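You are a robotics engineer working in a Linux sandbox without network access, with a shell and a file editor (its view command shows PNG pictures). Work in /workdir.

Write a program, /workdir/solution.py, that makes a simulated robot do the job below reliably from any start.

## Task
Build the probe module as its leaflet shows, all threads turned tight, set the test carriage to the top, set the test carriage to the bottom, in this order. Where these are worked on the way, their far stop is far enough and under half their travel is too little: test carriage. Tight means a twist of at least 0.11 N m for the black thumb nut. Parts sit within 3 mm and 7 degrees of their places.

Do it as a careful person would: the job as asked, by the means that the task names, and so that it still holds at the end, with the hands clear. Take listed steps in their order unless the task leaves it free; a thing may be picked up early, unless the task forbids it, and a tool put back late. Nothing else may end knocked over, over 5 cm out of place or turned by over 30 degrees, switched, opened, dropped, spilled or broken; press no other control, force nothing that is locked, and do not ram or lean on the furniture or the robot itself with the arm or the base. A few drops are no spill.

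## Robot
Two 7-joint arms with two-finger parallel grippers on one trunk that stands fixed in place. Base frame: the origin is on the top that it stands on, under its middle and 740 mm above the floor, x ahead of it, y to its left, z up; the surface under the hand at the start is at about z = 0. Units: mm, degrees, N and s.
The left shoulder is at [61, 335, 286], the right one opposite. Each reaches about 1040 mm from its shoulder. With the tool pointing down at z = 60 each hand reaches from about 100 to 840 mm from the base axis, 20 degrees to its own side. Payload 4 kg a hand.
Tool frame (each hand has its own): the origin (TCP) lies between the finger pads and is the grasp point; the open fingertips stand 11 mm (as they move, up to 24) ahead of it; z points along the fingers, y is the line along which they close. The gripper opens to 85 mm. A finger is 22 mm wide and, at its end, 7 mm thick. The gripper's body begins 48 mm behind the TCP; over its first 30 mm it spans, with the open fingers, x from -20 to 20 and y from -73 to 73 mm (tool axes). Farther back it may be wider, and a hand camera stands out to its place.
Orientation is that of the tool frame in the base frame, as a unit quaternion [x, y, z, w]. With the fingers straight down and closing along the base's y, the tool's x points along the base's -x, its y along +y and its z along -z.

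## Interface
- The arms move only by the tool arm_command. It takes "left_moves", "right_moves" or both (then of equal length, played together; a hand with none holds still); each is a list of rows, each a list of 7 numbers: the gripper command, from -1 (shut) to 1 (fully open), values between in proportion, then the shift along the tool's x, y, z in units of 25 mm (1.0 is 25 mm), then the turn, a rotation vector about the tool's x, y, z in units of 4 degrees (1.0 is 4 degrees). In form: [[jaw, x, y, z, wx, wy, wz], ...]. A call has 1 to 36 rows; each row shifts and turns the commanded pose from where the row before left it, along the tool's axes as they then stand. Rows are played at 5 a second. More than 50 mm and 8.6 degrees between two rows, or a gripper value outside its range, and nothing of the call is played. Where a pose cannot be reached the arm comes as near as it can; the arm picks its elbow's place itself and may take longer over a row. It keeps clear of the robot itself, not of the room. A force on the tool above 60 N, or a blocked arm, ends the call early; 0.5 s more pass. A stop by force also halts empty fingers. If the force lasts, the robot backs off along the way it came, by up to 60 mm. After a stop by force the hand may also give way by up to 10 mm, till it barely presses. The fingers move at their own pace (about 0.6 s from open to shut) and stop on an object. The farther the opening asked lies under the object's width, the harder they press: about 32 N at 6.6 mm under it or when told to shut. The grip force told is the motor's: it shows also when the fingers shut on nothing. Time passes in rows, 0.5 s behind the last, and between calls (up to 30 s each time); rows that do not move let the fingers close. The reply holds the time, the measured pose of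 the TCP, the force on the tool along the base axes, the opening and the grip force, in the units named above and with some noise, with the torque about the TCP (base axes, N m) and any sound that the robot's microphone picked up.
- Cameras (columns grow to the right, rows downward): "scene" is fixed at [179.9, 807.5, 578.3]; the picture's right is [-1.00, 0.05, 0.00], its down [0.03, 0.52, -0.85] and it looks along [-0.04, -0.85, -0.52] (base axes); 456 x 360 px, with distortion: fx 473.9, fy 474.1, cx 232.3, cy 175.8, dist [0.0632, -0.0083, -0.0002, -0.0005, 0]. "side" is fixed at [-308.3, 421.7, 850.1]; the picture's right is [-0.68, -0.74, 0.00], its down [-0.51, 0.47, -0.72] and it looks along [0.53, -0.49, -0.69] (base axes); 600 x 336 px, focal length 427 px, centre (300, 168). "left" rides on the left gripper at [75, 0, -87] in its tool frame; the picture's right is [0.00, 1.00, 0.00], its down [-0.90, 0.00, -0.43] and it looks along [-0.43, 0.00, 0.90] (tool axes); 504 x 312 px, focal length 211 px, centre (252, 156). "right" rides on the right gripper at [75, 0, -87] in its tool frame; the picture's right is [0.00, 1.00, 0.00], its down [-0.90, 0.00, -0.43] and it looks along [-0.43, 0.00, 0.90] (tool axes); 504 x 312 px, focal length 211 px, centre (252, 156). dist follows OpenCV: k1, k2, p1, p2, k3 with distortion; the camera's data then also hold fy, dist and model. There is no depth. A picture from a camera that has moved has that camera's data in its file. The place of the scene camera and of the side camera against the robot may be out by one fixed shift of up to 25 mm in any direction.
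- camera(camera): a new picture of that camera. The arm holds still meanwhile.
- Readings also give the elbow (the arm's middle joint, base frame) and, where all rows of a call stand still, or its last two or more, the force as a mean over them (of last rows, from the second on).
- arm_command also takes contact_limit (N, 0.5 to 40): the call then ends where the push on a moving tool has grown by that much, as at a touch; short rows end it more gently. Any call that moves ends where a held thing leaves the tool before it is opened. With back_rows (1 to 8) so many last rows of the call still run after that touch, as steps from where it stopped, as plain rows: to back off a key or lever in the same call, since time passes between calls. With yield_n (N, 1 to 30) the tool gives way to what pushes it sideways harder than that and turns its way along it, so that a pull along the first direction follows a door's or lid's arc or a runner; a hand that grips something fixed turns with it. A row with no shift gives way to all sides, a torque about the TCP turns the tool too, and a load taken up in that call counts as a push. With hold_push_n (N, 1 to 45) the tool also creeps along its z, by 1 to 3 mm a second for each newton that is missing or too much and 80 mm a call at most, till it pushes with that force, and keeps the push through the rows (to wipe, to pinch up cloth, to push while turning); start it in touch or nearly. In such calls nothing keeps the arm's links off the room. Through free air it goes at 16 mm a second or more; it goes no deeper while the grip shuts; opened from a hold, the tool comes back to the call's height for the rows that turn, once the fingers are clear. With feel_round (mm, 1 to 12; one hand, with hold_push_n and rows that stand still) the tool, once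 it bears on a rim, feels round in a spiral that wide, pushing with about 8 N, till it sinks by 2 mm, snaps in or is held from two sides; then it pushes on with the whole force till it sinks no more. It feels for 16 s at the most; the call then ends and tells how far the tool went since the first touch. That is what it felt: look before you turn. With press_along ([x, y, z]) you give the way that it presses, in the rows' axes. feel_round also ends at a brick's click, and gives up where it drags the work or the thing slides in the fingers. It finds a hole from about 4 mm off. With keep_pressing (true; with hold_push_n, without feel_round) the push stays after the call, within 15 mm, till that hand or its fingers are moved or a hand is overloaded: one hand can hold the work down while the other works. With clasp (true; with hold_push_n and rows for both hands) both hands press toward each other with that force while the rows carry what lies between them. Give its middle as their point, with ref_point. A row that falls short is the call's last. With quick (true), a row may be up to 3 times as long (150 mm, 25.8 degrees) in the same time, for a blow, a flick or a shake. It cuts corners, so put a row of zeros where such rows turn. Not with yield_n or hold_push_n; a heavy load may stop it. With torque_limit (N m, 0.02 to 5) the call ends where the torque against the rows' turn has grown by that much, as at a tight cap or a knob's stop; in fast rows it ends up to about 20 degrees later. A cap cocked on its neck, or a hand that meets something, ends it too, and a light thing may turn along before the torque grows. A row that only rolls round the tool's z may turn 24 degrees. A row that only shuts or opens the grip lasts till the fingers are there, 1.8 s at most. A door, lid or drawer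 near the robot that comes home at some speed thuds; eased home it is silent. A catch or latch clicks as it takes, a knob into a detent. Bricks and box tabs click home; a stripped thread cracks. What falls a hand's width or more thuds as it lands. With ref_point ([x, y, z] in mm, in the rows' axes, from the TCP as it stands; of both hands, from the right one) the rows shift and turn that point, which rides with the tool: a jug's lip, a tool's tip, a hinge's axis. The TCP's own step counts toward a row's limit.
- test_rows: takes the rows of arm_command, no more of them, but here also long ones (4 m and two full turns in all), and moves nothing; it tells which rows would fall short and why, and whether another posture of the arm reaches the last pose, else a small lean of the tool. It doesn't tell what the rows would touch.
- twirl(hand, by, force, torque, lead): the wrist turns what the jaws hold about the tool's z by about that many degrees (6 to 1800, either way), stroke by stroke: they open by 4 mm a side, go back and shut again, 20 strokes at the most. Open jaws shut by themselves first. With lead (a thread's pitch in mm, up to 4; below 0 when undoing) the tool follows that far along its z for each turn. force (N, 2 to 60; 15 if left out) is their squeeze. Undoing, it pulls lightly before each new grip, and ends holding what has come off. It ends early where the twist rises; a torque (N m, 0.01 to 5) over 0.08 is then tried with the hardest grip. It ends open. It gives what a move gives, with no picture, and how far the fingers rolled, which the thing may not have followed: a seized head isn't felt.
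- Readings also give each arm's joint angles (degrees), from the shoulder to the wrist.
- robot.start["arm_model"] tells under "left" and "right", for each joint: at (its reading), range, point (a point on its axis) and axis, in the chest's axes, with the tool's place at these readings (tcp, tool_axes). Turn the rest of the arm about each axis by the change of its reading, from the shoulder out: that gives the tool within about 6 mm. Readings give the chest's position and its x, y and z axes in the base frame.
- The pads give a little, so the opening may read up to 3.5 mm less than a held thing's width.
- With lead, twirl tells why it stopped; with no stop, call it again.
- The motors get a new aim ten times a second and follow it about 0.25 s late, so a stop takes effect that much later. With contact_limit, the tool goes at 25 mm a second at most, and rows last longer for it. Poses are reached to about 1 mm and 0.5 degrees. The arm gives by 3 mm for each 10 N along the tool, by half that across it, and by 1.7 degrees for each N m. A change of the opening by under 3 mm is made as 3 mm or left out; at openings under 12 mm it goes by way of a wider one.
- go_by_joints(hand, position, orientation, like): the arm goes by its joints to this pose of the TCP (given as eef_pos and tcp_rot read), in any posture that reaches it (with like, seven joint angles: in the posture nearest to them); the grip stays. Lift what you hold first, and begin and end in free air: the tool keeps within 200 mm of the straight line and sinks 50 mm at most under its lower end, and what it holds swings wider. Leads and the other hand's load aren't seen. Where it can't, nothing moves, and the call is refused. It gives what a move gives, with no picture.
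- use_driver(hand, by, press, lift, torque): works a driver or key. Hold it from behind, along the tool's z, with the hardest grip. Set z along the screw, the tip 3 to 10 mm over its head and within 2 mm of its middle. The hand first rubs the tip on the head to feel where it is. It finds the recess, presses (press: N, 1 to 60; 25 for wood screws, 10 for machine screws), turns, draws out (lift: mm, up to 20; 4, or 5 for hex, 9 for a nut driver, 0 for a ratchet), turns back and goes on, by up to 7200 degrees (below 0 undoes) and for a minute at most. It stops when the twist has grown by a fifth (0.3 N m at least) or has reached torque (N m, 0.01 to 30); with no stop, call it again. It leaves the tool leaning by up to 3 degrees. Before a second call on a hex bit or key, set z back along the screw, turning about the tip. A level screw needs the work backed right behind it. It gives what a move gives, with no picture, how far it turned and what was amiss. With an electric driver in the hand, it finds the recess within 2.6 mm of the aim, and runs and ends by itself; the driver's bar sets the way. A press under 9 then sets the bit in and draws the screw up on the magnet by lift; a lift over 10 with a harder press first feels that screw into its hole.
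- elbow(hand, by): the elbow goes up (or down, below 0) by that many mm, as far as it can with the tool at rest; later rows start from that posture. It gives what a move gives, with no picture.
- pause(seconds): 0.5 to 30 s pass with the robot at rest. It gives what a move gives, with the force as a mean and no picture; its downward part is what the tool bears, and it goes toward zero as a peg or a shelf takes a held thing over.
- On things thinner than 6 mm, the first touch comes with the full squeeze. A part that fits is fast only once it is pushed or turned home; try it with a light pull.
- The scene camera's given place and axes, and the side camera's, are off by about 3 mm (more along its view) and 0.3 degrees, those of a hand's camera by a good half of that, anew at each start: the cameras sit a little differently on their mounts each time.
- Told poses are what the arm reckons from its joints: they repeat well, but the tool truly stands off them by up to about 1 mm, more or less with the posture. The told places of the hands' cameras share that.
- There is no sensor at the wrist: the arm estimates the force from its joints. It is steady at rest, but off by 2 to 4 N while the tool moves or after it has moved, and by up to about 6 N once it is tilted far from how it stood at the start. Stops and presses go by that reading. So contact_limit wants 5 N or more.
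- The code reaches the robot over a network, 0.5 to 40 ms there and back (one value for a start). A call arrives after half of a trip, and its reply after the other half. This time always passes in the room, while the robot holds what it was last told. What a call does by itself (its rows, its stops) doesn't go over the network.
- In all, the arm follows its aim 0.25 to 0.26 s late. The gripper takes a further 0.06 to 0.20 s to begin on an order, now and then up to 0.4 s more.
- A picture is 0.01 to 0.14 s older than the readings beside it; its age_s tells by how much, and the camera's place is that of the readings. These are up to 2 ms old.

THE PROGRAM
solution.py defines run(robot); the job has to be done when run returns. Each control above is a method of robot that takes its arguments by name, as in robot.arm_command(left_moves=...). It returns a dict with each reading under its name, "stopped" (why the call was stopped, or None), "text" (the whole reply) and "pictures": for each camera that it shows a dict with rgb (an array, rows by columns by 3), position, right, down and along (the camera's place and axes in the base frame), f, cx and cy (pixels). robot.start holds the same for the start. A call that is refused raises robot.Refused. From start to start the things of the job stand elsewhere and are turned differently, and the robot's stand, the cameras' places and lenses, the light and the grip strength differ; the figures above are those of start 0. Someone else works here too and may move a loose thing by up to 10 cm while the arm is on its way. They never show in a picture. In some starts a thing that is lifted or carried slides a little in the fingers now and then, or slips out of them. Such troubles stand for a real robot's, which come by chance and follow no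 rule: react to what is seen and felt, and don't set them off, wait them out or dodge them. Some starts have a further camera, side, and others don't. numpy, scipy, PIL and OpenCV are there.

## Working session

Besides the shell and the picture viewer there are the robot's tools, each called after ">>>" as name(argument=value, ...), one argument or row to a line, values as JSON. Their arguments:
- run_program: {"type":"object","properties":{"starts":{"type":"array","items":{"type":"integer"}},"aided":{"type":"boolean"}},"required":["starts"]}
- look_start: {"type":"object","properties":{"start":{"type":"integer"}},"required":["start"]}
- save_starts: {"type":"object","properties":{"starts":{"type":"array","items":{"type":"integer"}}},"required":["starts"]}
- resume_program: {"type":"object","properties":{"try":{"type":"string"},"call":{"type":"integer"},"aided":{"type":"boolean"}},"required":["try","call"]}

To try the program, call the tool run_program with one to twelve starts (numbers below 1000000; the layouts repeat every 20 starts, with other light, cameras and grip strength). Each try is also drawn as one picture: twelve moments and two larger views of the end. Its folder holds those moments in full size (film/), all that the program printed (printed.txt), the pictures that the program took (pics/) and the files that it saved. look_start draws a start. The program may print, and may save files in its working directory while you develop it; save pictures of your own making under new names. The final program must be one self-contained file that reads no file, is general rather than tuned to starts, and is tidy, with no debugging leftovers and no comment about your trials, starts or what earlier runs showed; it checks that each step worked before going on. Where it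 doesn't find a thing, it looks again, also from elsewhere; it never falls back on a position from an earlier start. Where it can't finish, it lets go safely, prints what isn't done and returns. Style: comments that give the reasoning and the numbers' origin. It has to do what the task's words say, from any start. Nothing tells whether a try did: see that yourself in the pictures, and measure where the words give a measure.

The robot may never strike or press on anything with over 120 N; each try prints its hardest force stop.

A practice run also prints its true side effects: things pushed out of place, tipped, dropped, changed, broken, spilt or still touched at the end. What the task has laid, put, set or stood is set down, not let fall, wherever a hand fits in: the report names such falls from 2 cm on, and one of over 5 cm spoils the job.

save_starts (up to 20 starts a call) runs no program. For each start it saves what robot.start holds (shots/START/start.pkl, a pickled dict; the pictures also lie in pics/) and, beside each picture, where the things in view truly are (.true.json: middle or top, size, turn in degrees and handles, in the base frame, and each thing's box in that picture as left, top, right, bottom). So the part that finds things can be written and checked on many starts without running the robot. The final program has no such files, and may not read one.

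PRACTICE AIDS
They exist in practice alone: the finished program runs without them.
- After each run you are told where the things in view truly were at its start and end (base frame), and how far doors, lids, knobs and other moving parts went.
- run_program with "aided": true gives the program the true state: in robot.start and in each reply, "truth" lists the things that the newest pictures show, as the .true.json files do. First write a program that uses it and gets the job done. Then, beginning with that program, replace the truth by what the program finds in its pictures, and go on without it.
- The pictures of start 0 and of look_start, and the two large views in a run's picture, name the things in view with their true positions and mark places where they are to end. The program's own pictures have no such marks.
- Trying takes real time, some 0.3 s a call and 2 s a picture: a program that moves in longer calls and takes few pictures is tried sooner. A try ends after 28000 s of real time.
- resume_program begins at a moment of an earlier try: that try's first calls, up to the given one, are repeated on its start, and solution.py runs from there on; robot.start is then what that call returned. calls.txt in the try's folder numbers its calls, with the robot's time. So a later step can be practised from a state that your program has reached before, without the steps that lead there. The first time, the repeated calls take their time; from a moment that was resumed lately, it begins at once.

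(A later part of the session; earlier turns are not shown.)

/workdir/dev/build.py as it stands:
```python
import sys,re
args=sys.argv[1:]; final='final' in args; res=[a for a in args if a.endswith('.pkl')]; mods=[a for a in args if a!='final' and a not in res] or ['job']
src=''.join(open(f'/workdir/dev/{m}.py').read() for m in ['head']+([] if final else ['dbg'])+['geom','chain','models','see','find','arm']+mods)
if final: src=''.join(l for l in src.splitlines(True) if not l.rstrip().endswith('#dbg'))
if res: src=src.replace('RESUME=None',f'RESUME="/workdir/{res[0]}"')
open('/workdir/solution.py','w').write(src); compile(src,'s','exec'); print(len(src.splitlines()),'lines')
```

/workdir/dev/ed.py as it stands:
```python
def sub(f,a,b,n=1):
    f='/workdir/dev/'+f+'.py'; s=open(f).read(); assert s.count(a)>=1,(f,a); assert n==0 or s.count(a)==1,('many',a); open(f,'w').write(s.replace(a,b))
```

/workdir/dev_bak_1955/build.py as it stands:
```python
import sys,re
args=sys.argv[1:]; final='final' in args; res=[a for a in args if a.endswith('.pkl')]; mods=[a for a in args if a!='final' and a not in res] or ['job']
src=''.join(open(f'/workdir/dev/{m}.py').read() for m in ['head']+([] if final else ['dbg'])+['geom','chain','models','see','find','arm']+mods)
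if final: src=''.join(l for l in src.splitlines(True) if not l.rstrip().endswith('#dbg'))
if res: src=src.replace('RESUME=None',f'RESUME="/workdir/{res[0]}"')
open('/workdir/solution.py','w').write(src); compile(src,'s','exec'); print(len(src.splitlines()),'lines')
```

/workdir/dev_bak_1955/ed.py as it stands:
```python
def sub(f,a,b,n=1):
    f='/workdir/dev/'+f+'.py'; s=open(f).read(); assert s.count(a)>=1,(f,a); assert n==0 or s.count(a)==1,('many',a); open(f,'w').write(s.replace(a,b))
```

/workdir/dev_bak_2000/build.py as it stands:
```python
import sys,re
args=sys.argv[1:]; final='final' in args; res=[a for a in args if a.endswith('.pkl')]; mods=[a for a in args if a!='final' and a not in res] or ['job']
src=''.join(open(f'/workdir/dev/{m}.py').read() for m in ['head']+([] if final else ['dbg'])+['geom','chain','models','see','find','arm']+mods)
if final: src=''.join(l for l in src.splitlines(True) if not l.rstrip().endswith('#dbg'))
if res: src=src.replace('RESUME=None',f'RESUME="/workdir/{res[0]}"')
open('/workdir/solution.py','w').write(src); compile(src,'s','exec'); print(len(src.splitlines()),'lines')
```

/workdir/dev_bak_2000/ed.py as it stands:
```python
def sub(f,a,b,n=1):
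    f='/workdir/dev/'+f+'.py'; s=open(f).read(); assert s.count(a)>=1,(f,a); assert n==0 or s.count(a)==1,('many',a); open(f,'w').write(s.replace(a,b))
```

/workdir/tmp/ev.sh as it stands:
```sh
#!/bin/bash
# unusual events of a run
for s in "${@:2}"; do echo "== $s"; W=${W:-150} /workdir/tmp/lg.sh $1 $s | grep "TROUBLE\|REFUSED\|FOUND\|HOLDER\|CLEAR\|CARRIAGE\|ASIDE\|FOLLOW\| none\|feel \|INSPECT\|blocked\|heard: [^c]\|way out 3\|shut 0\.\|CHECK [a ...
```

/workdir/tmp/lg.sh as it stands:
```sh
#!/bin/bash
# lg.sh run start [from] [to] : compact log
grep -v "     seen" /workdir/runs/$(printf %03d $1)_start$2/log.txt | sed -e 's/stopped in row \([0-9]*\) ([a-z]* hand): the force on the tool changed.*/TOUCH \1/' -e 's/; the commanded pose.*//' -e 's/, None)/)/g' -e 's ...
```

>>> run_program(
  starts=[91,66],
  aided=true,
)

```text
start 91: the program ran to its end; ended at 148 s after 83 calls; force stops 0; side effects: none; picture: runs/053_start91/film.png
truly, at the start (base frame, mm): brass guide bush middle [283.0, -69.0, 10.0], turned -114.0 degrees; red probe plunger middle [101.0, 9.0, 28.0], turned 6.0 degrees; blue coil spring middle [153.0, 47.0, 17.0], turned -73.0 degrees; green sensor board middle [327.0, 262.0, 20.0], turned -94.0 degrees; small square motor middle [310.0, -259.0, 21.0], turned -84.0 degrees; spacer tube middle [253.0, 208.0, 29.0], turned 160.0 degrees; spacer tube middle [295.0, -115.0, 29.0], turned 141.0 degrees; white module cover middle [409.0, 198.0, 30.0], turned -151.0 degrees; yellow encoder wheel middle [125.0, 216.0, 6.0], turned -152.0 degrees; black thumb nut middle [175.0, -37.0, 7.0], turned -154.0 degrees; black thumb nut middle [358.0, -47.0, 7.0], turned -15.0 degrees; test carriage middle [365.0, 53.0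, 63.0], slid to 0.0 (shut 0.0, open 150.0); probe module leaflet middle [544.0, -188.0, 133.0], turned -101.0 degrees; wooden parts holder middle [283.0, 265.0, 12.0], turned -94.0 degrees
truly, at the end (base frame, mm): brass guide bush middle [283.0, -69.0, 10.0], turned -114.0 degrees; red probe plunger middle [101.0, 9.0, 28.0], turned 6.0 degrees; blue coil spring middle [153.0, 47.0, 17.0], turned -73.0 degrees; green sensor board middle [327.0, 262.0, 20.0], turned -94.0 degrees; small square motor middle [310.0, -259.0, 21.0], turned -84.0 degrees; spacer tube middle [253.0, 208.0, 29.0], turned 160.0 degrees; spacer tube middle [295.0, -115.0, 29.0], turned 141.0 degrees; white module cover middle [409.0, 198.0, 30.0], turned -151.0 degrees; yellow encoder wheel middle [125.0, 216.0, 6.0], turned -152.0 degrees; black thumb nut middle [175.0, -37.0, 7.0], turned -154.0 degrees; black thumb nut middle [358.0, -47.0, 7.0], turned -15.0 degrees; test carriage middle [365.0, 53.0, 64.0], slid to 0.7 (shut 0.0, open 150.0); probe module leaflet middle [544.0, -188.0, 133.0], turned -101.0 degrees; wooden parts holder middle [283.0, 265.0, 12.0], turned -94.0 degrees; purple motor driver middle [355.0, 355.0, 13.0], turned -90.0 degrees
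truly, parts that move: test carriage slides from 0 (shut) to 150 (open) mm: 0 at the start, 0 to 150 on the way, 0.7 at the end

start 66: the program ran to its end; ended at 150 s after 83 calls; force stops 0; side effects: none; picture: runs/053_start66/film.png
truly, at the start (base frame, mm): brass guide bush middle [408.0, 150.0, 10.0], turned -77.0 degrees; red probe plunger middle [156.0, -9.0, 28.0], turned -141.0 degrees; blue coil spring middle [279.0, 156.0, 17.0], turned -43.0 degrees; green sensor board middle [304.0, 86.0, 20.0], turned -88.0 degrees; small square motor middle [238.0, -141.0, 21.0], turned 115.0 degrees; spacer tube middle [333.0, -268.0, 29.0], turned 176.0 degrees; spacer tube middle [192.0, -62.0, 29.0], turned 163.0 degrees; white module cover middle [239.0, -314.0, 30.0], turned 11.0 degrees; yellow encoder wheel middle [276.0, -58.0, 6.0], turned 102.0 degrees; black thumb nut middle [287.0, -139.0, 7.0], turned -46.0 degrees; black thumb nut middle [75.0, -141.0, 7.0], turned -141.0 degrees; test carriage middle [365.0, 3.0, 63.0], slid to 0.0 (shut 0.0, open 150.0); probe module leaflet middle [541.0, -247.0, 133.0], turned -100.0 degrees; wooden parts holder middle [260.0, 84.0, 12.0], turned -88.0 degrees; purple motor driver middle [355.0, 305.0, 13.0], turned -90.0 degrees; yellow fuse module middle [285.0, 305.0, 14.0], turned -90.0 degrees
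truly, at the end (base frame, mm): brass guide bush middle [408.0, 150.0, 10.0], turned -77.0 degrees; red probe plunger middle [156.0, -9.0, 28.0], turned -141.0 degrees; blue coil spring middle [279.0, 156.0, 17.0], turned -43.0 degrees; green sensor board middle [304.0, 86.0, 20.0], turned -88.0 degrees; small square motor middle [238.0, -141.0, 21.0], turned 115.0 degrees; spacer tube middle [333.0, -268.0, 29.0], turned 176.0 degrees; spacer tube middle [192.0, -62.0, 29.0], turned 163.0 degrees; white module cover middle [239.0, -314.0, 30.0], turned 11.0 degrees; yellow encoder wheel middle [276.0, -58.0, 6.0], turned 102.0 degrees; black thumb nut middle [287.0, -139.0, 7.0], turned -46.0 degrees; black thumb nut middle [75.0, -141.0, 7.0], turned -141.0 degrees; test carriage middle [365.0, 3.0, 63.0], slid to 0.0 (shut 0.0, open 150.0); probe module leaflet middle [541.0, -247.0, 133.0], turned -100.0 degrees; wooden parts holder middle [260.0, 84.0, 12.0], turned -88.0 degrees; purple motor driver middle [355.0, 305.0, 13.0], turned -90.0 degrees
truly, parts that move: test carriage slides from 0 (shut) to 150 (open) mm: 0 at the start, 0 to 150 on the way, 0 at the end
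```

```bash
cd /workdir && for s in 91 66; do W=150 tmp/lg.sh 53 $s | grep -vE "back off|ease"; done; W=150 tmp/ev.sh 51 90 91
```

```text
0#0] CARRIAGE (65,) right -90 30 [84. -65.7 64.4] 24 7.4 [19. 21. 0. 123. -51. 38. 112.]
10#7] stand [-0.2 -1.2 -0.6] [294.8 53.8 -0.6] 0.11 0.73
14#10] shut 16.0 [0. 0. -0.2] [1.5 -3.4 1. ]
19#12] moved 65.7 65.7 [3.4 3.9 -3.1] 16.0
23#17] stand [-0.2 -0. -0.3] [294.6 53.8 65.3] 0.23 0.74
23#17] TRUE [([365, 53, 129], None, None, 66.1)]
23#17] CARRIAGE (0,) right -90 30 [84. -65.7 64.4] 24 3.0 [19. 13. 0. 117. -40. 47. 99.]
26#22] stand [-0. 0.3 -0.4] [294.6 54. 64.9] 0.34 0.74
31#25] shut 16.0 [0.2 -0.1 0.2] [-1.8 -2.5 2. ]
36#27] moved 0.0 -1.3 [-2.7 -3.7 6.4] 16.0
41#31] > arm_command TOUCH 14
44#31] pushed 21.9 [2.4 -0.4 2.8]
46#35] stand [-0.3 -0.2 -0.9] [294.2 53.8 -0.9] 0.32 0.74
46#35] TRUE [([365, 53, 63], None, None, 0.0)]
51#36] CARRIAGE (150, 0) left 90 20 [84. -63.3 65.5] 24 8.4 [56. 44. 0. 71. 11. 83. 31.]
62#43] stand [-0. 1.6 1.3] [294.2 55.4 0.4] 0.24 0.68
66#46] shut 16.0 [0.5 0.2 0.2] [1.2 0.4 0.8]
76#48] moved 150.0 150.1 [2.1 -1.5 -15.3] 16.0
87#51] moved 0.3 0.3 [-1.3 4.2 3.2] 16.0
90#53] resync [0.3 -1.2 1.9]
92#56] > arm_command TOUCH 16
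96#56] pushed 25.1 [1.2 -0.1 2.3]
98#60] stand [-0.1 0.1 0.2] [294.1 55.6 0.4] 0.14 0.68
98#60] TRUE [([365, 53, 63], None, None, 0.0)]
105#62] CARRIAGE (150, 0) right -90 30 [84. -65.7 64.4] 24 7.7 [19. 21. 0. 123. -51. 38. 112.]
112#67] stand [0.6 -2.1 0. ] [294.7 53.4 0.5] 0.22 0.65
117#70] shut 16.0 [-0.1 0.7 0. ] [2.5 -1.8 3.1]
126#72] moved 150.0 150.8 [2.6 -1.3 -11.9] 16.0
137#75] moved 1.0 1.0 [-3.1 -4.5 7.5] 16.0
142#79] > arm_command TOUCH 13
145#79] pushed 21.2 [0.1 0.7 -0.7]
147#83] stand [-0. -0.1 1.2] [294.7 53.4 2.2] 0.32 0.61
147#83] TRUE [([365, 53, 64], None, None, 0.7)]
0#0] CARRIAGE (65,) right -90 30 [84. -65.7 64.4] 24 7.8 [-18. 24. -36. 124. -29. 32. 99.]
9#7] stand [0.9 0. -0.3] [295.9 5. -0.3] 0.06 0.77
13#10] shut 16.0 [-1. -0.1 0.1] [-4.5 -0.6 1.5]
19#12] moved 64.1 64.1 [-5.4 -1. -3.2] 16.0
22#17] stand [-0. 0. 0.1] [295.9 5. 64.2] 0.06 0.74
22#17] TRUE [([365, 3, 128], None, None, 64.4)]
22#17] CARRIAGE (0,) right -90 30 [84. -65.7 64.4] 24 3.9 [11. 12. 0. 119. -40. 51. 106.]
27#22] stand [-0.1 0.1 -0.2] [295.9 5.2 64. ] 0.12 0.75
32#25] shut 16.0 [-1. -0.5 -0.2] [-3.9 -0.3 0.1]
38#27] moved 0.0 -0.5 [-6.4 -4.5 8.1] 16.0
42#31] > arm_command TOUCH 14
46#31] pushed 21.6 [-0.9 -1.1 1.7]
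48#35] stand [0. 0.3 -0.3] [295.9 5.5 -0.3] 0.08 0.76
48#35] TRUE [([365, 3, 63], None, None, 0.0)]
52#36] CARRIAGE (150, 0) left 90 20 [84. -63.3 65.5] 24 8.5 [59. 50. 0. 58. 10. 89. 29.]
63#43] stand [-1.1 -0.5 0.3] [294.8 5. -0.1] 0.28 0.66
68#46] shut 16.0 [0.1 -0. -0.2] [2.6 0.6 1.7]
77#48] moved 149.8 149.8 [3.7 -0.9 -13.2] 16.0
88#51] moved 0.0 -0.2 [-0.5 2.6 2.1] 16.0
91#53] resync [0.3 -1.1 1.7]
93#56] > arm_command TOUCH 17
97#56] pushed 24.6 [2.4 0.8 -1.2]
99#60] stand [-0. 0.1 -0.4] [294.8 5. -0.4] 0.26 0.64
99#60] TRUE [([365, 3, 63], None, None, 0.0)]
108#62] CARRIAGE (150, 0) right -90 30 [84. -65.7 64.4] 24 7.6 [11. 20. 0. 125. -49. 41. 119.]
114#67] stand [0.8 0.1 0. ] [295.6 5.2 -0.4] 0.2 0.71
119#70] shut 16.0 [-0.6 -0.4 -0.2] [-1.5 2.1 -0.6]
128#72] moved 149.5 149.5 [-3.5 -1. -10.3] 16.0
139#75] moved 0.0 -0.7 [-7.7 -2.5 9.9] 16.0
144#79] > arm_command TOUCH 13
147#79] pushed 21.5 [-0.5 0.3 2. ]
149#83] stand [-0.2 -0.1 0.3] [295.4 5. 0.3] 0.18 0.71
149#83] TRUE [([365, 3, 63], None, None, 0.0)]
== 90
131#46] shut 0.0 22.9 [-0.5 0.3 0. ] [2.8 -0.1 -0.7]
135#48] INSPECT [461. 151. 10.] right -30 20 5.7
160#65] TROUBLE there is no clear way for the right arm
162#67] ASIDE [187. 176. 36.] -69 0 [76. 39. -0. 86. 0. 55. 35.]
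   (+1)
223#99] feel [2.3 -0.7 -0.3] [0. 1.5 0.7]
338#182] feel [0.6 -0.3 1.2] [3.3 0.3 1.3]
449#254] > arm_command heard: snap
907#490] CARRIAGE (150, 0) left 90 20 [84. -63.3 65.5] 24 4.5 [52. 48. 0. 62. 12. 86. 35.]
== 91
153#56] feel [-3.8 0.3 4.8] [2.1 -0.8 2. ]
163#59] feel [-1. 0.3 -0.3] [1.5 -0.4 2.9]
253#122] INSPECT [326. 262. 20.] right -150 0 4.9
295#145] feel [-0.7 -0.6 0.1] [0. 0.5 2.4]
393#205] feel [-1. -0.4 1.4] [3.4 -0.4 3.1]
408#219] > arm_command heard: snap
831#447] CARRIAGE (150, 0) right -90 30 [84. -65.7 64.4] 24 4.7 [19. 21. 0. 122. -50. 38. 112.]
```

```bash
cd /workdir && cat > /tmp/e.py <<'EOF'
from ed import sub
sub('job','''abs(bench.raised - heights[-1]) < (3.5 if heights[-1] else 2.2)):''','''abs(bench.raised - heights[-1]) < 3.5):''')
EOF
cd dev && PYTHONPATH=. python /tmp/e.py && cd .. && python dev/build.py
```

```text
2672 lines
```

>>> run_program(
  starts=[74,56],
)

```text
start 74: the program ran to its end; ended at 892 s after 477 calls; force stops 0; side effects: none; picture: runs/054_start74/film.png
truly, at the start (base frame, mm): brass guide bush middle [165.0, 125.0, 10.0], turned 118.0 degrees; red probe plunger middle [358.0, 238.0, 28.0], turned 65.0 degrees; blue coil spring middle [510.0, 171.0, 17.0], turned 13.0 degrees; green sensor board middle [313.0, 165.0, 20.0], turned -101.0 degrees; small square motor middle [242.0, -26.0, 21.0], turned 20.0 degrees; spacer tube middle [500.0, -185.0, 29.0], turned -155.0 degrees; spacer tube middle [436.0, -58.0, 29.0], turned 126.0 degrees; white module cover middle [180.0, -149.0, 30.0], turned -54.0 degrees; yellow encoder wheel middle [407.0, -317.0, 6.0], turned -146.0 degrees; black thumb nut middle [193.0, 39.0, 7.0], turned -93.0 degrees; black thumb nut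 middle [358.0, -39.0, 7.0], turned 126.0 degrees; test carriage middle [415.0, 53.0, 63.0], slid to 0.0 (shut 0.0, open 150.0); purple motor driver middle [405.0, 355.0, 13.0], turned -90.0 degrees; wooden parts holder middle [269.0, 174.0, 12.0], turned -101.0 degrees; yellow fuse module middle [335.0, 355.0, 14.0], turned -90.0 degrees; probe module leaflet middle [633.0, -200.0, 133.0], turned -88.0 degrees
truly, at the end (base frame, mm): brass guide bush middle [321.0, 55.0, 55.0], turned -85.0 degrees; small square motor middle [366.0, 56.0, 76.0], turned 0.0 degrees; spacer tube middle [296.0, 56.0, 84.0], turned -80.0 degrees; spacer tube middle [394.0, 55.0, 84.0], turned 170.0 degrees; white module cover middle [345.0, 55.0, 86.0], turned -90.0 degrees; yellow encoder wheel middle [366.0, 56.0, 94.0], turned -55.0 degrees; black thumb nut middle [296.0, 55.0, 123.0], turned -146.0 degrees; black thumb nut middle [394.0, 55.0, 123.0], turned 14.0 degrees; test carriage middle [415.0, 53.0, 63.0], slid to -0.0 (shut 0.0, open 150.0)
truly, parts that move: test carriage slides from 0 (shut) to 150 (open) mm: 0 at the start, 0 to 150 on the way, -0 at the end

start 56: the program ran to its end; ended at 1213 s after 631 calls; force stops 0; side effects: none; picture: runs/054_start56/film.png
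truly, at the start (base frame, mm): brass guide bush middle [101.0, 217.0, 10.0], turned 14.0 degrees; red probe plunger middle [230.0, 52.0, 28.0], turned 85.0 degrees; blue coil spring middle [437.0, 293.0, 17.0], turned -54.0 degrees; green sensor board middle [443.0, 235.0, 20.0], turned -75.0 degrees; small square motor middle [195.0, -310.0, 21.0], turned -48.0 degrees; spacer tube middle [333.0, -313.0, 29.0], turned -169.0 degrees; spacer tube middle [388.0, -30.0, 29.0], turned -103.0 degrees; white module cover middle [239.0, -90.0, 30.0], turned 65.0 degrees; yellow encoder wheel middle [232.0, -180.0, 6.0], turned 78.0 degrees; black thumb nut middle [326.0, -184.0, 7.0], turned 54.0 degrees; black thumb nut middle [317.0, -9.0, 7.0], turned 14.0 degrees; test carriage middle [415.0, 53.0, 63.0], slid to 0.0 (shut 0.0, open 150.0); probe module leaflet middle [603.0, -211.0, 133.0], turned -97.0 degrees; wooden parts holder middle [401.0, 223.0, 12.0], turned -75.0 degrees; purple motor driver middle [405.0, 355.0, 13.0], turned -90.0 degrees; yellow fuse module middle [335.0, 355.0, 14.0], turned -90.0 degrees
truly, at the end (base frame, mm): red probe plunger middle [321.0, 55.0, 59.0], turned 72.0 degrees; small square motor middle [366.0, 55.0, 76.0], turned -180.0 degrees; spacer tube middle [394.0, 55.0, 84.0], turned -139.0 degrees; spacer tube middle [296.0, 55.0, 84.0], turned -129.0 degrees; white module cover middle [346.0, 54.0, 86.0], turned 90.0 degrees; yellow encoder wheel middle [366.0, 55.0, 94.0], turned 64.0 degrees; black thumb nut middle [296.0, 55.0, 123.0], turned -51.0 degrees; black thumb nut middle [394.0, 55.0, 123.0], turned -108.0 degrees; test carriage middle [415.0, 53.0, 63.0], slid to -0.0 (shut 0.0, open 150.0)
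truly, parts that move: test carriage slides from 0 (shut) to 150 (open) mm: 0 at the start, 0 to 150 on the way, -0 at the end
```

```bash
cd /workdir && W=150 tmp/ev.sh 54 74 56; grep -l TRACEBACK runs/054*/log.txt
```

```text
== 74
124#41] INSPECT [164. 126. 10.] right 0 0 4.3
176#66] feel [0. -0.4 0. ] [-1.2 -0.4 0. ]
389#218] > arm_command heard: snap
842#451] CARRIAGE (150, 0) left 90 10 [84. -67.7 66.2] 32 3.4 [48. 40. 0. 75. 7. 73. 39.]
== 56
161#60] feel [-0.5 0.6 0. ] [0. -0.3 -1.6]
304#148] feel [-0.1 0.8 0.8] [0.6 -0.7 -0.5]
340#164] PLAN motor [195.2 -308.8 21. ] 0 42 0.82 none []
340#164] INSPECT [195. -309. 21.] left 90 0 5.3
356#172] PLAN motor [195.3 -309.2 21. ] 0 43 0.72 none []
356#172] INSPECT [195. -309. 21.] left 150 0 6.2
375#186] way out 3 [-6. 6. 122.] -0.2
449#236] > arm_command heard: snap
534#292] feel [-3.2 -0.3 0.8] [0.2 1.2 0.3]
576#311] way out 3 [6. 6. 122.] -0.9
769#410] > go_by_joints heard: thud | stopped (left hand): the held thing left the tool
772#410] TROUBLE the thumb nut fell
775#414] INSPECT [340. -122. 10.] left 90 0 5.0
   (+3)
802#429] FOUND thumb nut [10. 14.7 6.9] 1 0 0.56 foot -0.1 level 1 next 0.0 [355.5 70. 6.9] []
802#429] PLAN thumb nut [355.5 70. 7. ] 0 0 0.56 none []
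802#429] INSPECT [356. 70. 10.] left -120 40 8.8
   (+3)
860#450] FOUND thumb nut [9.8 13.1 6.9] 3 0 0.66 foot -0.4 level 1 next 0.54 [355.4 68.5 6.9] []
860#450] PLAN thumb nut [355.4 68.5 7. ] 0 0 0.66 none []
860#450] CARRIAGE (65,) right 90 30 [84. -65.7 64.4] 24 4.2 [17. 25. 0. 114. -46. 42. -71.]
895#468] INSPECT [355. 68. 10.] right 120 40 8.4
   (+3)
927#491] FOUND thumb nut [10.5 12.5 6.5] 1 0 0.79 foot -0.6 level 1 next 0.61 [356.1 67.9 6.5] []
968#507] ASIDE [271. 145. 25.] 60 60 [-35. 54. -38. 125. -26. 47. 145.]
   (+1)
981#516] CARRIAGE (0,) left 90 20 [84. -63.3 65.5] 24 5.3 [52. 45. -0. 55. 12. 96. 37.]
1164#605] CARRIAGE (150, 0) left 90 10 [84. -67.7 66.2] 32 3.4 [48. 40. -0. 75. 7. 73. 39.]
```

>>> run_program(
  starts=[58,89],
)

```text
start 58: the program ran to its end; ended at 1412 s after 690 calls; force stops 0; side effects: none; picture: runs/055_start58/film.png
truly, at the start (base frame, mm): brass guide bush middle [212.0, 157.0, 10.0], turned 51.0 degrees; red probe plunger middle [321.0, 128.0, 28.0], turned 84.0 degrees; blue coil spring middle [314.0, 261.0, 17.0], turned -102.0 degrees; green sensor board middle [459.0, 194.0, 20.0], turned -92.0 degrees; small square motor middle [214.0, -31.0, 21.0], turned 128.0 degrees; spacer tube middle [193.0, -345.0, 29.0], turned 30.0 degrees; spacer tube middle [183.0, -254.0, 29.0], turned 25.0 degrees; white module cover middle [366.0, -172.0, 30.0], turned 22.0 degrees; yellow encoder wheel middle [454.0, -58.0, 6.0], turned 96.0 degrees; black thumb nut middle [125.0, -55.0, 7.0], turned -82.0 degrees; black thumb nut middle [385.0, -42.0, 7.0], turned 15.0 degrees; test carriage middle [415.0, 53.0, 63.0], slid to 0.0 (shut 0.0, open 150.0); probe module leaflet middle [626.0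, -179.0, 133.0], turned -92.0 degrees; wooden parts holder middle [415.0, 196.0, 12.0], turned -92.0 degrees; purple motor driver middle [405.0, 355.0, 13.0], turned -90.0 degrees; yellow fuse module middle [335.0, 355.0, 14.0], turned -90.0 degrees
truly, at the end (base frame, mm): brass guide bush middle [321.0, 55.0, 55.0], turned 9.0 degrees; red probe plunger middle [322.0, 55.0, 59.0], turned 114.0 degrees; blue coil spring middle [323.0, 55.0, 92.0], turned -87.0 degrees; green sensor board middle [342.0, 55.0, 75.0], turned -89.0 degrees; small square motor middle [366.0, 56.0, 76.0], turned -180.0 degrees; spacer tube middle [394.0, 55.0, 84.0], turned 149.0 degrees; spacer tube middle [296.0, 55.0, 84.0], turned 138.0 degrees; white module cover middle [340.0, -138.0, 30.0], turned -37.0 degrees; yellow encoder wheel middle [366.0, 56.0, 94.0], turned 141.0 degrees; black thumb nut middle [125.0, -55.0, 7.0], turned -82.0 degrees; black thumb nut middle [385.0, -42.0, 7.0], turned 15.0 degrees; test carriage middle [415.0, 53.0, 63.0], slid to -0.0 (shut 0.0, open 150.0)
truly, parts that move: test carriage slides from 0 (shut) to 150 (open) mm: 0 at the start, 0 to 0 on the way, -0 at the end
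Stopped, because practice: the cover fell. Not done: the cover, the thumb nut, the thumb nut, the carriage's run to the top and the bottom.

start 89: the program ran to its end; ended at 939 s after 503 calls; force stops 0; side effects: none; picture: runs/055_start89/film.png
truly, at the start (base frame, mm): brass guide bush middle [308.0, -257.0, 10.0], turned 102.0 degrees; red probe plunger middle [280.0, 101.0, 28.0], turned 70.0 degrees; blue coil spring middle [200.0, 122.0, 17.0], turned -152.0 degrees; green sensor board middle [346.0, 176.0, 20.0], turned -88.0 degrees; small square motor middle [95.0, 144.0, 21.0], turned 65.0 degrees; spacer tube middle [242.0, 29.0, 29.0], turned 5.0 degrees; spacer tube middle [346.0, 11.0, 29.0], turned -25.0 degrees; white module cover middle [382.0, -107.0, 30.0], turned -37.0 degrees; yellow encoder wheel middle [300.0, -310.0, 6.0], turned 108.0 degrees; black thumb nut middle [427.0, -243.0, 7.0], turned 174.0 degrees; black thumb nut middle [172.0, -132.0, 7.0], turned 85.0 degrees; test carriage middle [415.0, 53.0, 63.0], slid to 0.0 (shut 0.0, open 150.0); wooden parts holder middle [302.0, 174.0, 12.0], turned -88.0 degrees; probe module leaflet middle [601.0, -197.0, 133.0], turned -97.0 degrees; yellow fuse module middle [335.0, 355.0, 14.0], turned -90.0 degrees; purple motor driver middle [405.0, 355.0, 13.0], turned -90.0 degrees
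truly, at the end (base frame, mm): brass guide bush middle [321.0, 55.0, 55.0], turned 101.0 degrees; red probe plunger middle [321.0, 56.0, 59.0], turned 130.0 degrees; blue coil spring middle [321.0, 56.0, 92.0], turned -153.0 degrees; green sensor board middle [342.0, 56.0, 75.0], turned -90.0 degrees; small square motor middle [366.0, 55.0, 76.0], turned 0.0 degrees; spacer tube middle [296.0, 55.0, 84.0], turned 6.0 degrees; spacer tube middle [394.0, 56.0, 84.0], turned -114.0 degrees; white module cover middle [345.0, 55.0, 86.0], turned -90.0 degrees; yellow encoder wheel middle [366.0, 55.0, 94.0], turned 107.0 degrees; black thumb nut middle [394.0, 55.0, 123.0], turned 103.0 degrees; black thumb nut middle [296.0, 55.0, 123.0], turned 133.0 degrees; test carriage middle [415.0, 53.0, 63.0], slid to -0.0 (shut 0.0, open 150.0)
truly, parts that move: test carriage slides from 0 (shut) to 150 (open) mm: 0 at the start, 0 to 150 on the way, -0 at the end
```

```bash
cd /workdir && W=150 tmp/ev.sh 55 58 89; grep -l TRACEBACK runs/055*/log.txt
```

```text
== 58
150#57] feel [-1. -0.1 0.9] [1.3 0.1 2.5]
237#123] INSPECT [514. 12. 2.] right -150 20 9.8
350#179] feel [-0.1 -0.9 5.5] [-5.6 14.1 3.8]
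369#182] feel [-0.3 0.3 5.2] [-9.6 0.4 6.3]
405#197] feel [0.8 -0.7 4.9] [-4.4 12.2 5. ]
424#200] feel [-0. 0.9 4.7] [-3. -2.7 8.5]
460#215] feel [0.6 -0.2 4.5] [-6. 4. 4.7]
479#218] feel [0. 0.4 4.4] [0.3 1. 5.2]
486#224] ASIDE [184. 55. 37.] 30 0 [72. 26. -0. 110. 0. 44. 138.]
   (+1)
499#234] TROUBLE the motor would not go into its place
515#249] > go_by_joints heard: thud, thud | stopped (right hand): the held thing left the tool
516#249] TROUBLE the motor fell
519#253] INSPECT [301. 23. 10.] right 60 20 7.3
   (+3)
543#268] FOUND motor [-149.8 85.9 14.1] 89 -32 0.5 foot 0.1 level 1 next 0.09 [194.7 140.7 14.1] []
596#286] ASIDE [179. 178. 26.] 150 0 [77. 39. -0. 87. 0. 54. -107.]
   (+3)
680#333] > go_by_joints heard: thud | stopped (right hand): the held thing left the tool
683#333] TROUBLE the motor fell
685#336] INSPECT [345. 133. 10.] right -30 0 4.9
   (+3)
714#350] FOUND motor [0.3 80.5 21. ] 0 60 0.53 foot -0.1 level 1 next 0.06 [344.8 135.5 21. ] []
832#412] feel [-0.4 0.8 2.5] [-0.3 -0.5 1.6]
847#426] > arm_command heard: snap
900#453] > go_by_joints heard: thud | stopped (left hand): the held thing left the tool
902#453] TROUBLE the spacer tube fell
905#457] INSPECT [327. -131. 10.] left -30 0 5.8
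   (+3)
928#470] FOUND spacer tube [-4.8 -167.1 40. ] 82 -155 0.09 foot 28.7 level 0 next 0.07 [339.9 -112.2 40. ] []
928#470] INSPECT [193. -344. 29.] left -150 20 7.8
   (+17)
1131#572] PLAN spacer tube [326.5 -191.3 7.4] 90 -51 0.55 none []
1131#572] INSPECT [326. -191. 10.] left 0 0 7.1
   (+3)
1169#587] FOUND spacer tube [-17.9 -245.6 7.7] 92 -50 0.79 foot -0.8 level 1 next 0.71 [326.8 -190.7 7.7] []
1169#587] PLAN spacer tube [326.8 -190.7 7.5] 90 -50 0.79 none []
1169#587] CLEAR cover [366. -171. 30.]
1210#596] way out 3 [8. -0. 122.] 6.9
1214#598] ASIDE [225. -105. 58.] 90 0 [69. 31. -0. 97. 0. 53. 21.]
   (+1)
1219#602] TROUBLE the cover fell
1222#605] INSPECT [224. -105. 10.] left 90 0 5.0
   (+3)
1249#621] FOUND cover [-24.4 -143.9 28.1] 90 -137 0.65 foot -0.1 level 1 next 0.21 [320.3 -89. 28.1] []
1305#634] ASIDE [185. -124. 55.] 90 65 [87. 54. 19. 96. 6. 94. -160.]
   (+1)
1402#685] TROUBLE the cover fell
== 89
293#146] feel [2.6 -1.1 1.8] [1.9 -0.6 2.1]
318#161] feel [-3.3 -1. 0.9] [1.1 0.9 1.7]
379#204] feel [-0.3 -1.4 0.7] [-0.4 0.4 1.2]
443#249] > arm_command heard: snap
886#476] CARRIAGE (150, 0) left 90 20 [84. -63.3 65.5] 24 3.8 [52. 48. 0. 62. 12. 86. 35.]
```

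```bash
cd /workdir && W=190 tmp/lg.sh 55 58 | awk -F'[#\\]]' '$2>=155 && $2<=250' | grep -v "ease\|back off"
```

```text
292#156] CHECK sensor board [0.7 0. -0.5] 0.41 0.32 else [-0.7 0. 3. ] 0.26 [-0.6 0.5 0.1] right 120 [341.6 54.1 73.8] []
292#156] STEP 7
292#156] PLAN motor [212.5 -31. 21. ] 0 37 0.52 right yaw 127 lean 0 open 41 cost 3.5 tipped None [63. 16. 0. 120. -0. 45. -115.] []
296#159] PLAN motor [213.2 -31.8 21. ] 0 37 0.69 right yaw 127 lean 0 open 41 cost 3.0 tipped None [63. 16. 0. 120. -0. 45. -115.] []
299#161] near 0.67 [0.1 0.08 0.13] [0.65] [212.9 -31.9 21. ] 0.0 38.3 []
304#164] shut 28.1 34.2 [-0.2 -0.1 -0.2] [0.8 0.5 1.1]
304#165] grip [-0.7 -0. 0. ]
304#165] way out 2 [0. -0. 122.] 16.0
308#167] PLACE motor yaw 0 cost 6.0 [55. 37. -0. 77. 0. 66. 125.]
323#173] in hand 0.37 28.1
325#175] in hand 0.28 28.1
325#175] stand [-0.4 -0.1 -0.7] [344.4 54. -1.9] 0.1 0.57
326#177] > arm_command TOUCH 25
331#177] insert [-0. 0. 5.4] [0.1 1.4 1.8]
334#178] nudge [-0. 0.2 5.3] [-0.7 0.6 5.4]
334#179] > arm_command the right tool went since the first touch: [-0.1, -1.1, 0.3]
350#179] feel [-0.1 -0.9 5.5] [-5.6 14.1 3.8]
352#182] > arm_command the right tool went since the first touch: [-0.1, 1.1, -0.2]
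369#182] feel [-0.3 0.3 5.2] [-9.6 0.4 6.3]
372#185] press [-0.3 0.4 5.1] [-1.8 -2.6 11.4]
376#188] PLACE motor yaw 0 cost 0.2 [46. 26. 0. 98. -0. 56. 134.]
378#191] in hand 0.38 28.1
379#193] in hand 0.3 28.1
379#193] stand [-0.8 0.2 0.7] [343.6 54.2 -1.2] 0.13 0.64
380#195] > arm_command TOUCH 25
386#195] insert [0.3 -0.1 4.8] [0.1 -0.6 1.4]
388#196] nudge [0.3 0.1 4.7] [-1.1 -2.1 6.9]
388#197] > arm_command the right tool went since the first touch: [0.7, -1, 0.2]
405#197] feel [0.8 -0.7 4.9] [-4.4 12.2 5. ]
407#200] > arm_command the right tool went since the first touch: [-0.7, 1.6, -0.1]
424#200] feel [-0. 0.9 4.7] [-3. -2.7 8.5]
427#203] press [0.1 0.8 4.7] [-3.5 -2.9 10. ]
431#206] PLACE motor yaw 0 cost 0.3 [47. 26. 0. 98. -0. 56. 134.]
433#209] in hand 0.39 28.1
434#211] in hand 0.29 28.1
434#211] stand [0. 0.1 0. ] [343.6 54.3 -1.1] 0.12 0.64
435#213] > arm_command TOUCH 25
441#213] insert [-0.1 0. 4.5] [0.4 -0.4 0.9]
443#214] nudge [-0.1 0.1 4.5] [-0.3 -1.3 4.5]
443#215] > arm_command the right tool went since the first touch: [0.8, -0.4, 0.1]
460#215] feel [0.6 -0.2 4.5] [-6. 4. 4.7]
462#218] > arm_command the right tool went since the first touch: [-0.7, 0.4, 0]
479#218] feel [0. 0.4 4.4] [0.3 1. 5.2]
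482#221] press [0. 0.5 4.3] [-2.2 -1.6 11.2]
486#224] ASIDE [184. 55. 37.] 30 0 [72. 26. -0. 110. 0. 44. 138.]
490#228] in hand 0.42 28.1
490#228] ASIDE [184. 55. 37.] 30 0 [72. 26. -0. 110. 0. 44. 138.]
492#230] > arm_command TOUCH 7
494#230] down [0. 0.3 3.7] [-0.7 -1.1 1.9]
499#234] TROUBLE the motor would not go into its place
500#236] PLAN motor [184.5 54.8 21. ] 0 -60 0.42 right yaw 30 lean 0 open 41 cost 0.5 tipped None [72. 23. 0. 108. -0. 49. 138.] []
503#239] PLAN motor [184.5 54.8 21. ] 0 -60 0.42 right yaw 30 lean 0 open 41 cost 0.4 tipped None [72. 23. 0. 108. -0. 49. 138.] []
505#241] ends 1.9 0.0 []
505#241] near 0.55 [] [0.52] [184.9 54.9 21. ] 0.0 -59.9 []
510#244] shut 28.1 33.5 [0.1 -0.2 0.1] [-0.8 0.3 1.9]
510#245] grip [0.1 0. 0. ]
510#245] way out 2 [-0. -0. 122.] 16.0
514#247] PLACE motor yaw 0 cost 0.6 [47. 26. 0. 98. -0. 56. 134.]
515#249] > go_by_joints heard: thud, thud | stopped (right hand): the held thing left the tool
516#249] TROUBLE the motor fell
```

```bash
cd /workdir && W=190 tmp/lg.sh 55 58 | awk -F'[#\\]]' '$2>=425' | grep -v "ease\|back off"; cat tmp/lib.py | cut -c1-200
```

```text
844#425] > arm_command TOUCH 10
847#425] touch [-0.1 -0.2 1.1] [0.1 0. 1.9]
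847#426] > arm_command heard: snap
849#426] pressed [0.1 -0.1 0. ] [-4.7 -7.5 28.7]
857#433] CHECK encoder wheel [0. 0. 0.] 0.67 0.66 else [0.7 0. 18.5] 0.14 [-0. -0.1 -0. ] right -30 [365.3 54.4 92.4] []
857#433] STEP 5
857#433] PLAN spacer tube [192. -346.3 29. ] 0 0 0.48 right yaw -171 lean 30 open 29 cost 11.0 tipped None [3. 21. 0. 120. 3. 69. 4.] []
870#438] PLAN spacer tube [181.7 -254.3 29. ] 0 0 0.76 left yaw -31 lean 0 open 29 cost 7.8 tipped None [78. 45. -0. 62. 0. 73. 133.] []
889#444] PLAN spacer tube [182. -253.3 29. ] 0 0 0.7 left yaw -29 lean 0 open 29 cost 1.3 tipped None [78. 45. -0. 63. 0. 73. 131.] []
891#446] near 0.62 [0.05] [0.58] [182. -253. 29.] 0.0 0.0 []
897#449] shut 14.9 33.6 [0.4 0.3 0.8] [1.7 -3.8 3.5]
897#450] grip [1.1 0.1 -0. ]
897#450] way out 2 [-0. -0. 122.] 15.3
900#452] PLACE spacer tube yaw 1 cost 1.4 [45. 27. 0. 90. -0. 63. 135.]
900#453] > go_by_joints heard: thud | stopped (left hand): the held thing left the tool
902#453] TROUBLE the spacer tube fell
904#456] resync [-5.6 -4.1 -1.3]
905#457] INSPECT [327. -131. 10.] left -30 0 5.8
909#460] INSPECT [327. -131. 10.] left 120 20 9.4
917#463] INSPECT [327. -131. 10.] left -150 20 9.0
922#466] INSPECT [327. -131. 10.] left -90 40 8.8
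928#470] FOUND spacer tube [-4.8 -167.1 40. ] 82 -155 0.09 foot 28.7 level 0 next 0.07 [339.9 -112.2 40. ] []
928#470] INSPECT [193. -344. 29.] left -150 20 7.8
965#474] INSPECT [193. -344. 29.] left -90 40 9.9
972#478] INSPECT [193. -344. 29.] left -150 40 18.5
980#482] INSPECT [193. -344. 29.] left -90 20 20.5
986#485] PLAN spacer tube [193.6 -344.7 29. ] 0 0 0.51 left yaw -141 lean 0 open 29 cost 6.4 tipped None [79. 63. -0. 26. 0. 92. -118.] []
999#490] PLAN spacer tube [193.6 -344.7 29. ] 0 0 0.51 left yaw -141 lean 0 open 29 cost 5.1 tipped None [79. 63. -0. 26. 0. 92. -118.] []
1002#492] near 0.58 [] [0.54] [193.7 -344.8 29. ] 0.0 -0.0 []
1007#495] shut 14.9 34.1 [-0.1 0. 0.1] [0.5 -1.3 2.8]
1007#496] grip [0.5 -0.1 0. ]
1007#496] way out 2 [0. 0. 122.] 15.5
1011#498] PLACE spacer tube yaw -21 cost 7.8 [84. 37. 79. 106. -39. 71. -152.]
1019#503] in hand 0.62 14.9
1021#505] in hand 0.41 14.9
1021#505] stand [0.8 1.3 0.8] [345. 55.5 -0.6] 0.03 0.56
1022#507] > arm_command TOUCH 31
1028#507] insert [-0.5 0. 0.7] [0.2 -1.3 4.1]
1030#508] press [-0.5 0. 0.7] [-1.4 -1. 4.5]
1042#517] CHECK spacer tube [-0.7 0. -1. ] 0.47 0.4 else [-0.7 0. 7.5] 0.03 [-0.1 -0.3 0.1] left -30 [394. 55.5 83.4] []
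1042#517] STEP 4
1042#517] INSPECT [109. -437. 7.] left -150 40 9.4
1051#522] INSPECT [109. -437. 7.] left -150 40 28.2
1053#525] INSPECT [109. -437. 7.] left -150 40 48.7
1055#528] INSPECT [109. -437. 7.] left -150 40 69.2
1056#531] INSPECT [310. 55. 0.] left 90 40 8.8
1067#535] INSPECT [390. 55. 0.] left 90 40 6.5
1070#538] INSPECT [535. -10. 15.] left 90 20 15.0
1075#542] INSPECT [500. 156. 29.] left 180 20 6.7
1088#548] INSPECT [110. -330. 0.] left 180 20 7.2
1098#553] INSPECT [310. -330. 0.] left 180 0 4.7
1102#556] INSPECT [326. -192. 7.] left -150 0 5.2
1107#560] INSPECT [326. -192. 7.] left 60 20 9.1
1117#564] INSPECT [326. -192. 7.] left -30 20 8.6
1123#568] INSPECT [326. -192. 7.] left -90 40 10.5
1131#572] PLAN spacer tube [326.5 -191.3 7.4] 90 -51 0.55 none []
1131#572] INSPECT [326. -191. 10.] left 0 0 7.1
1145#576] INSPECT [326. -191. 10.] left 180 20 10.0
1155#579] INSPECT [326. -191. 10.] left -30 40 10.6
1163#583] INSPECT [326. -191. 10.] left 60 20 14.1
1169#587] FOUND spacer tube [-17.9 -245.6 7.7] 92 -50 0.79 foot -0.8 level 1 next 0.71 [326.8 -190.7 7.7] []
1169#587] PLAN spacer tube [326.8 -190.7 7.5] 90 -50 0.79 none []
1169#587] CLEAR cover [366. -171. 30.]
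1204#592] near 0.87 [0.01 0. ] [0.92] [365.7 -172. 30.3] 0.0 111.8 []
1210#595] shut 55.9 33.7 [0.1 0.3 0. ] [0.2 -1.1 2.6]
1210#596] grip [-0.3 0.1 0. ]
1210#596] way out 3 [8. -0. 122.] 6.9
1214#598] ASIDE [225. -105. 58.] 90 0 [69. 31. -0. 97. 0. 53. 21.]
1217#601] in hand 0.4 55.9
1217#601] ASIDE [225. -105. 58.] 90 0 [69. 31. -0. 97. 0. 53. 21.]
1217#602] > arm_command stopped in row 5 (left hand): the held thing left the tool
1219#602] TROUBLE the cover fell
1222#605] INSPECT [224. -105. 10.] left 90 0 5.0
1226#609] INSPECT [224. -105. 10.] left 180 40 8.2
1231#613] INSPECT [224. -105. 10.] left -120 20 7.6
1236#617] INSPECT [224. -105. 10.] left -30 20 12.2
1249#621] FOUND cover [-24.4 -143.9 28.1] 90 -137 0.65 foot -0.1 level 1 next 0.21 [320.3 -89. 28.1] []
1249#621] ends -6.0 64.0 []
1249#621] PLAN spacer tube [326.8 -190.7 7.5] 90 -50 0.79 right yaw 130 lean 25 open 29 cost 16.8 tipped 0 [-3. 28. 0. 112. -21. 60. -33.] []
1294#626] PLAN spacer tube [326.8 -190.7 7.5] 90 -50 0.79 right yaw 130 lean 25 open 29 cost 9.3 tipped 0 [-3. 28. 0. 112. -21. 60. -33.] []
1297#628] near 0.63 [] [0.66] [322.1 -194.9 7.4] 90.0 -52.5 []
1301#631] shut 14.9 33.8 [-0.4 -0. -0.1] [-1.7 -0.7 0.5]
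1301#632] grip [-0.9 -0.1 0. ]
1301#632] way out 2 [31. -40. 111.] 16.0
1305#634] ASIDE [185. -124. 55.] 90 65 [87. 54. 19. 96. 6. 94. -160.]
1314#638] in hand 0.67 14.9
1314#638] ASIDE [185. -124. 55.] 90 65 [87. 54. 19. 96. 6. 94. -160.]
1316#640] > arm_command TOUCH 10
1319#640] down [0. -0.1 0.4] [-3.4 -1. 2. ]
1323#644] PLAN spacer tube [184.7 -145.2 29. ] 0 -90 0.42 right yaw 62 lean 15 open 29 cost 6.6 tipped None [92. 18. 43. 120. -10. 62. -161.] []
1330#648] PLAN spacer tube [184.7 -145.2 29. ] 0 -90 0.42 right yaw 62 lean 15 open 29 cost 5.7 tipped None [92. 18. 43. 120. -10. 62. -161.] []
1335#650] near 0.76 [] [0.64] [184.5 -146.4 29. ] 0.0 -90.0 []
1340#653] shut 14.9 34.3 [-0.2 -0.2 0. ] [0.6 -0.8 0.3]
1340#654] grip [-0.4 0.1 -0. ]
1340#654] way out 2 [15. 27. 118.] 16.0
1343#656] PLACE spacer tube yaw -178 cost 2.2 [71. 27. 0. 93. 17. 56. -78.]
1350#660] in hand 0.17 14.3
1351#662] in hand 0.28 14.3
1351#662] stand [-0. -1.7 -0.6] [345. 53.8 -1.2] 0.14 0.59
1352#664] > arm_command TOUCH 32
1359#664] insert [0.2 0.4 -0.4] [0.4 0.9 0.9]
1361#665] press [0.2 0.4 -0.4] [-0.3 -0.7 7. ]
1368#672] CHECK spacer tube [0. 0. -0.5] 0.8 0.8 else [0.7 0. 3. ] 0.04 [-0.8 0.2 -0.2] right 150 [296. 53.7 82.8] []
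1368#672] STEP 3
1368#672] PLAN cover [320.3 -89. 28.2] 90 52 0.65 left yaw 85 lean 25 open 75 cost 24.6 tipped 90 [70. 65. -0. 28. 11. 109. 27.] []
1390#677] PLAN cover [320.3 -89. 28.2] 90 52 0.65 left yaw 85 lean 25 open 75 cost 18.1 tipped 90 [70. 65. -0. 28. 11. 109. 27.] []
1392#679] ends 92.1 -9.4 []
1392#679] near 0.75 [] [0.76] [320.1 -89.1 28. ] 89.8 93.5 []
1398#682] shut 60.8 33.9 [-0.5 -0. -0.1] [-1.3 -0.3 2.8]
1398#683] grip [0.9 -0.1 0. ]
1398#683] way out 2 [-5. -51. 111.] 16.0
1400#685] > arm_command stopped in row 3 (left hand): the held thing left the tool
1402#685] TROUBLE the cover fell
1411#690] END 3
import sys,json,glob,pickle,time,os
for _m in ('head','geom','chain','models','see','find'):
    if os.path.exists(f'/workdir/dev/{_m}.py'): exec(compile(open(f'/workdir/dev/{_m}.py').read(),_m+'.py','exec'))
def note(*a): pass
class DBG: pass
np.set_printoptions(precision=2,suppress=True,linewidth=170)
_a=np.radians(25.5)
NOM=Pose([75,0,-87.3],np.array([[0,1,0],[-np.cos(_a),0,-np.sin(_a)],[-np.sin(_a),0,np.cos(_a)]]).T)
def pic(f):
    c=json.load(open(f[:-4]+'.json')); c['rgb']=cv2.imread(f)[...,::-1]; return c
def told(c): return Pose(c['position'],Rotation.from_matrix(np.array([c['right'],c['down'],c['along']]).T).as_matrix())
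_mounts={}
def view(f,opening=85):
    d=os.path.dirname(f); arm='left' if 'left' in f else 'right'
    if (d,arm) not in _mounts: _mounts[d,arm]=camera_mount([pic(f'{d}/000_{arm}.png' if os.path.exists(f'{d}/000_{arm}.png') else '/workdir/shots/%s/pics/000_%s.png'%(d.split('start')[-1].split('/')[0
    c=pic(f); tool=told(c)@NOM.inverse; v=View(c,tool@_mounts[d,arm],[Thing(gripper(opening),tool)]); v.name=f; return v
def overlay(v,things,s=2,crop=None,size=None,occl=True):
    E=[v.outline(t,[o for o in things if o is not t] if occl else []) for t in things]
    if crop is None: M=np.array([[s,0,s/2-.5],[0,s,s/2-.5]],float); sz=(504*s,312*s)
    else:
        c=v.project(crop.middle); h=np.abs(v.project(crop.pose@crop.shape.skin)-c).max()+8; s=size/2/h; M=np.array([[s,0,size/2-s*c[0]],[0,s,size/2-s*c[1]]]); sz=(size,size)
    im=cv2.warpAffine((255*(v.rgb[...,::-1]/255.)**.75).astype(np.uint8),M,sz,flags=cv2.INTER_CUBIC)
    for e in E:
        if not len(e.points): continue
        a=v.agreement(e,np.zeros((1,3)))[0]
        for p,w in zip(e.pixels,a): cv2.circle(im,tuple((M[:,:2]@p+M[:,2]).round().astype(int).tolist()),1,(0,220,0) if w>.4 else (0,0,255),-1)
    return im
def sheet(ims,cols,out='/workdir/tmp/a.png'):
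    ims=list(ims)
    while len(ims)%cols: ims.append(0*ims[0])
    cv2.imwrite(out,np.vstack([np.hstack(ims[i:i+cols]) for i in range(0,len(ims),cols)]))
from t15 import truth
NAMES={'brass guide bush':BUSH,'red probe plunger':PLUNGER,'blue coil spring':SPRING,'green sensor board':BOARD,'small square motor':MOTOR,'spacer tube':TUBE,'white module cover':COVER,'yellow encoder
def world(n):
    T=truth(n); get=lambda k:[t for t in T if t['name']==k]
    c=get('test carriage')[0]['centre']; S=Pose([round((c[0]-69.7)/5)*5,c[1]+2,0]); l=get('probe module leaflet')[0]
    W=dict(S=S,leaflet=Pose([*l['centre'][:2],0],turn(UP,l['yaw']+90.))@Pose([-96.5,0,0]),parts=[])
    for k,K in NAMES.items():
        for t in get(k):
            p=Part(K,Pose([*t['centre'][:2],max(0,t['foot_top_z'][0]) if t.get('tilt',0)<5 and 'foot_top_z' in t else 0],turn(UP,t['yaw']+(90. if K in(COVER,BOARD) else 0.)))); p.t=t; W['parts'].appen
    W['holder']=[p for p in W['parts'] if p.kind is BOARD][0].pose
    W['fixed']=[Thing(CARRIAGE,S),Thing(COLUMN,S),Thing(MAST,Pose()),Thing(LEAFLET,W['leaflet']),Thing(HOLDER.shape,W['holder'])]+[Thing(ARM_FOOT,Pose([61,y,286])) for y in(335,-335)]
    return W
def survey(n):
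    d=glob.glob(f'/workdir/runs/01[89]_start{n}/pics')[0]
    return [view(f) for f in sorted(glob.glob(d+'/*t.png'))]
def shots(run):
    """call number -> picture file"""
    d=glob.glob(f'/workdir/runs/{run:03d}_*')[0] if isinstance(run,int) else f'/workdir/runs/{run}'
    calls=[int(l.split()[0]) for l in open(d+'/calls.txt') if l.split()[-1]=='camera']
    P=[f for f in sorted(glob.glob(d+'/pics/*t.png'),key=lambda f:int(os.path.basename(f).split('_')[0])) if not os.path.basename(f).startswith('000')]
    return dict(zip(calls[-len(P):],P))
```

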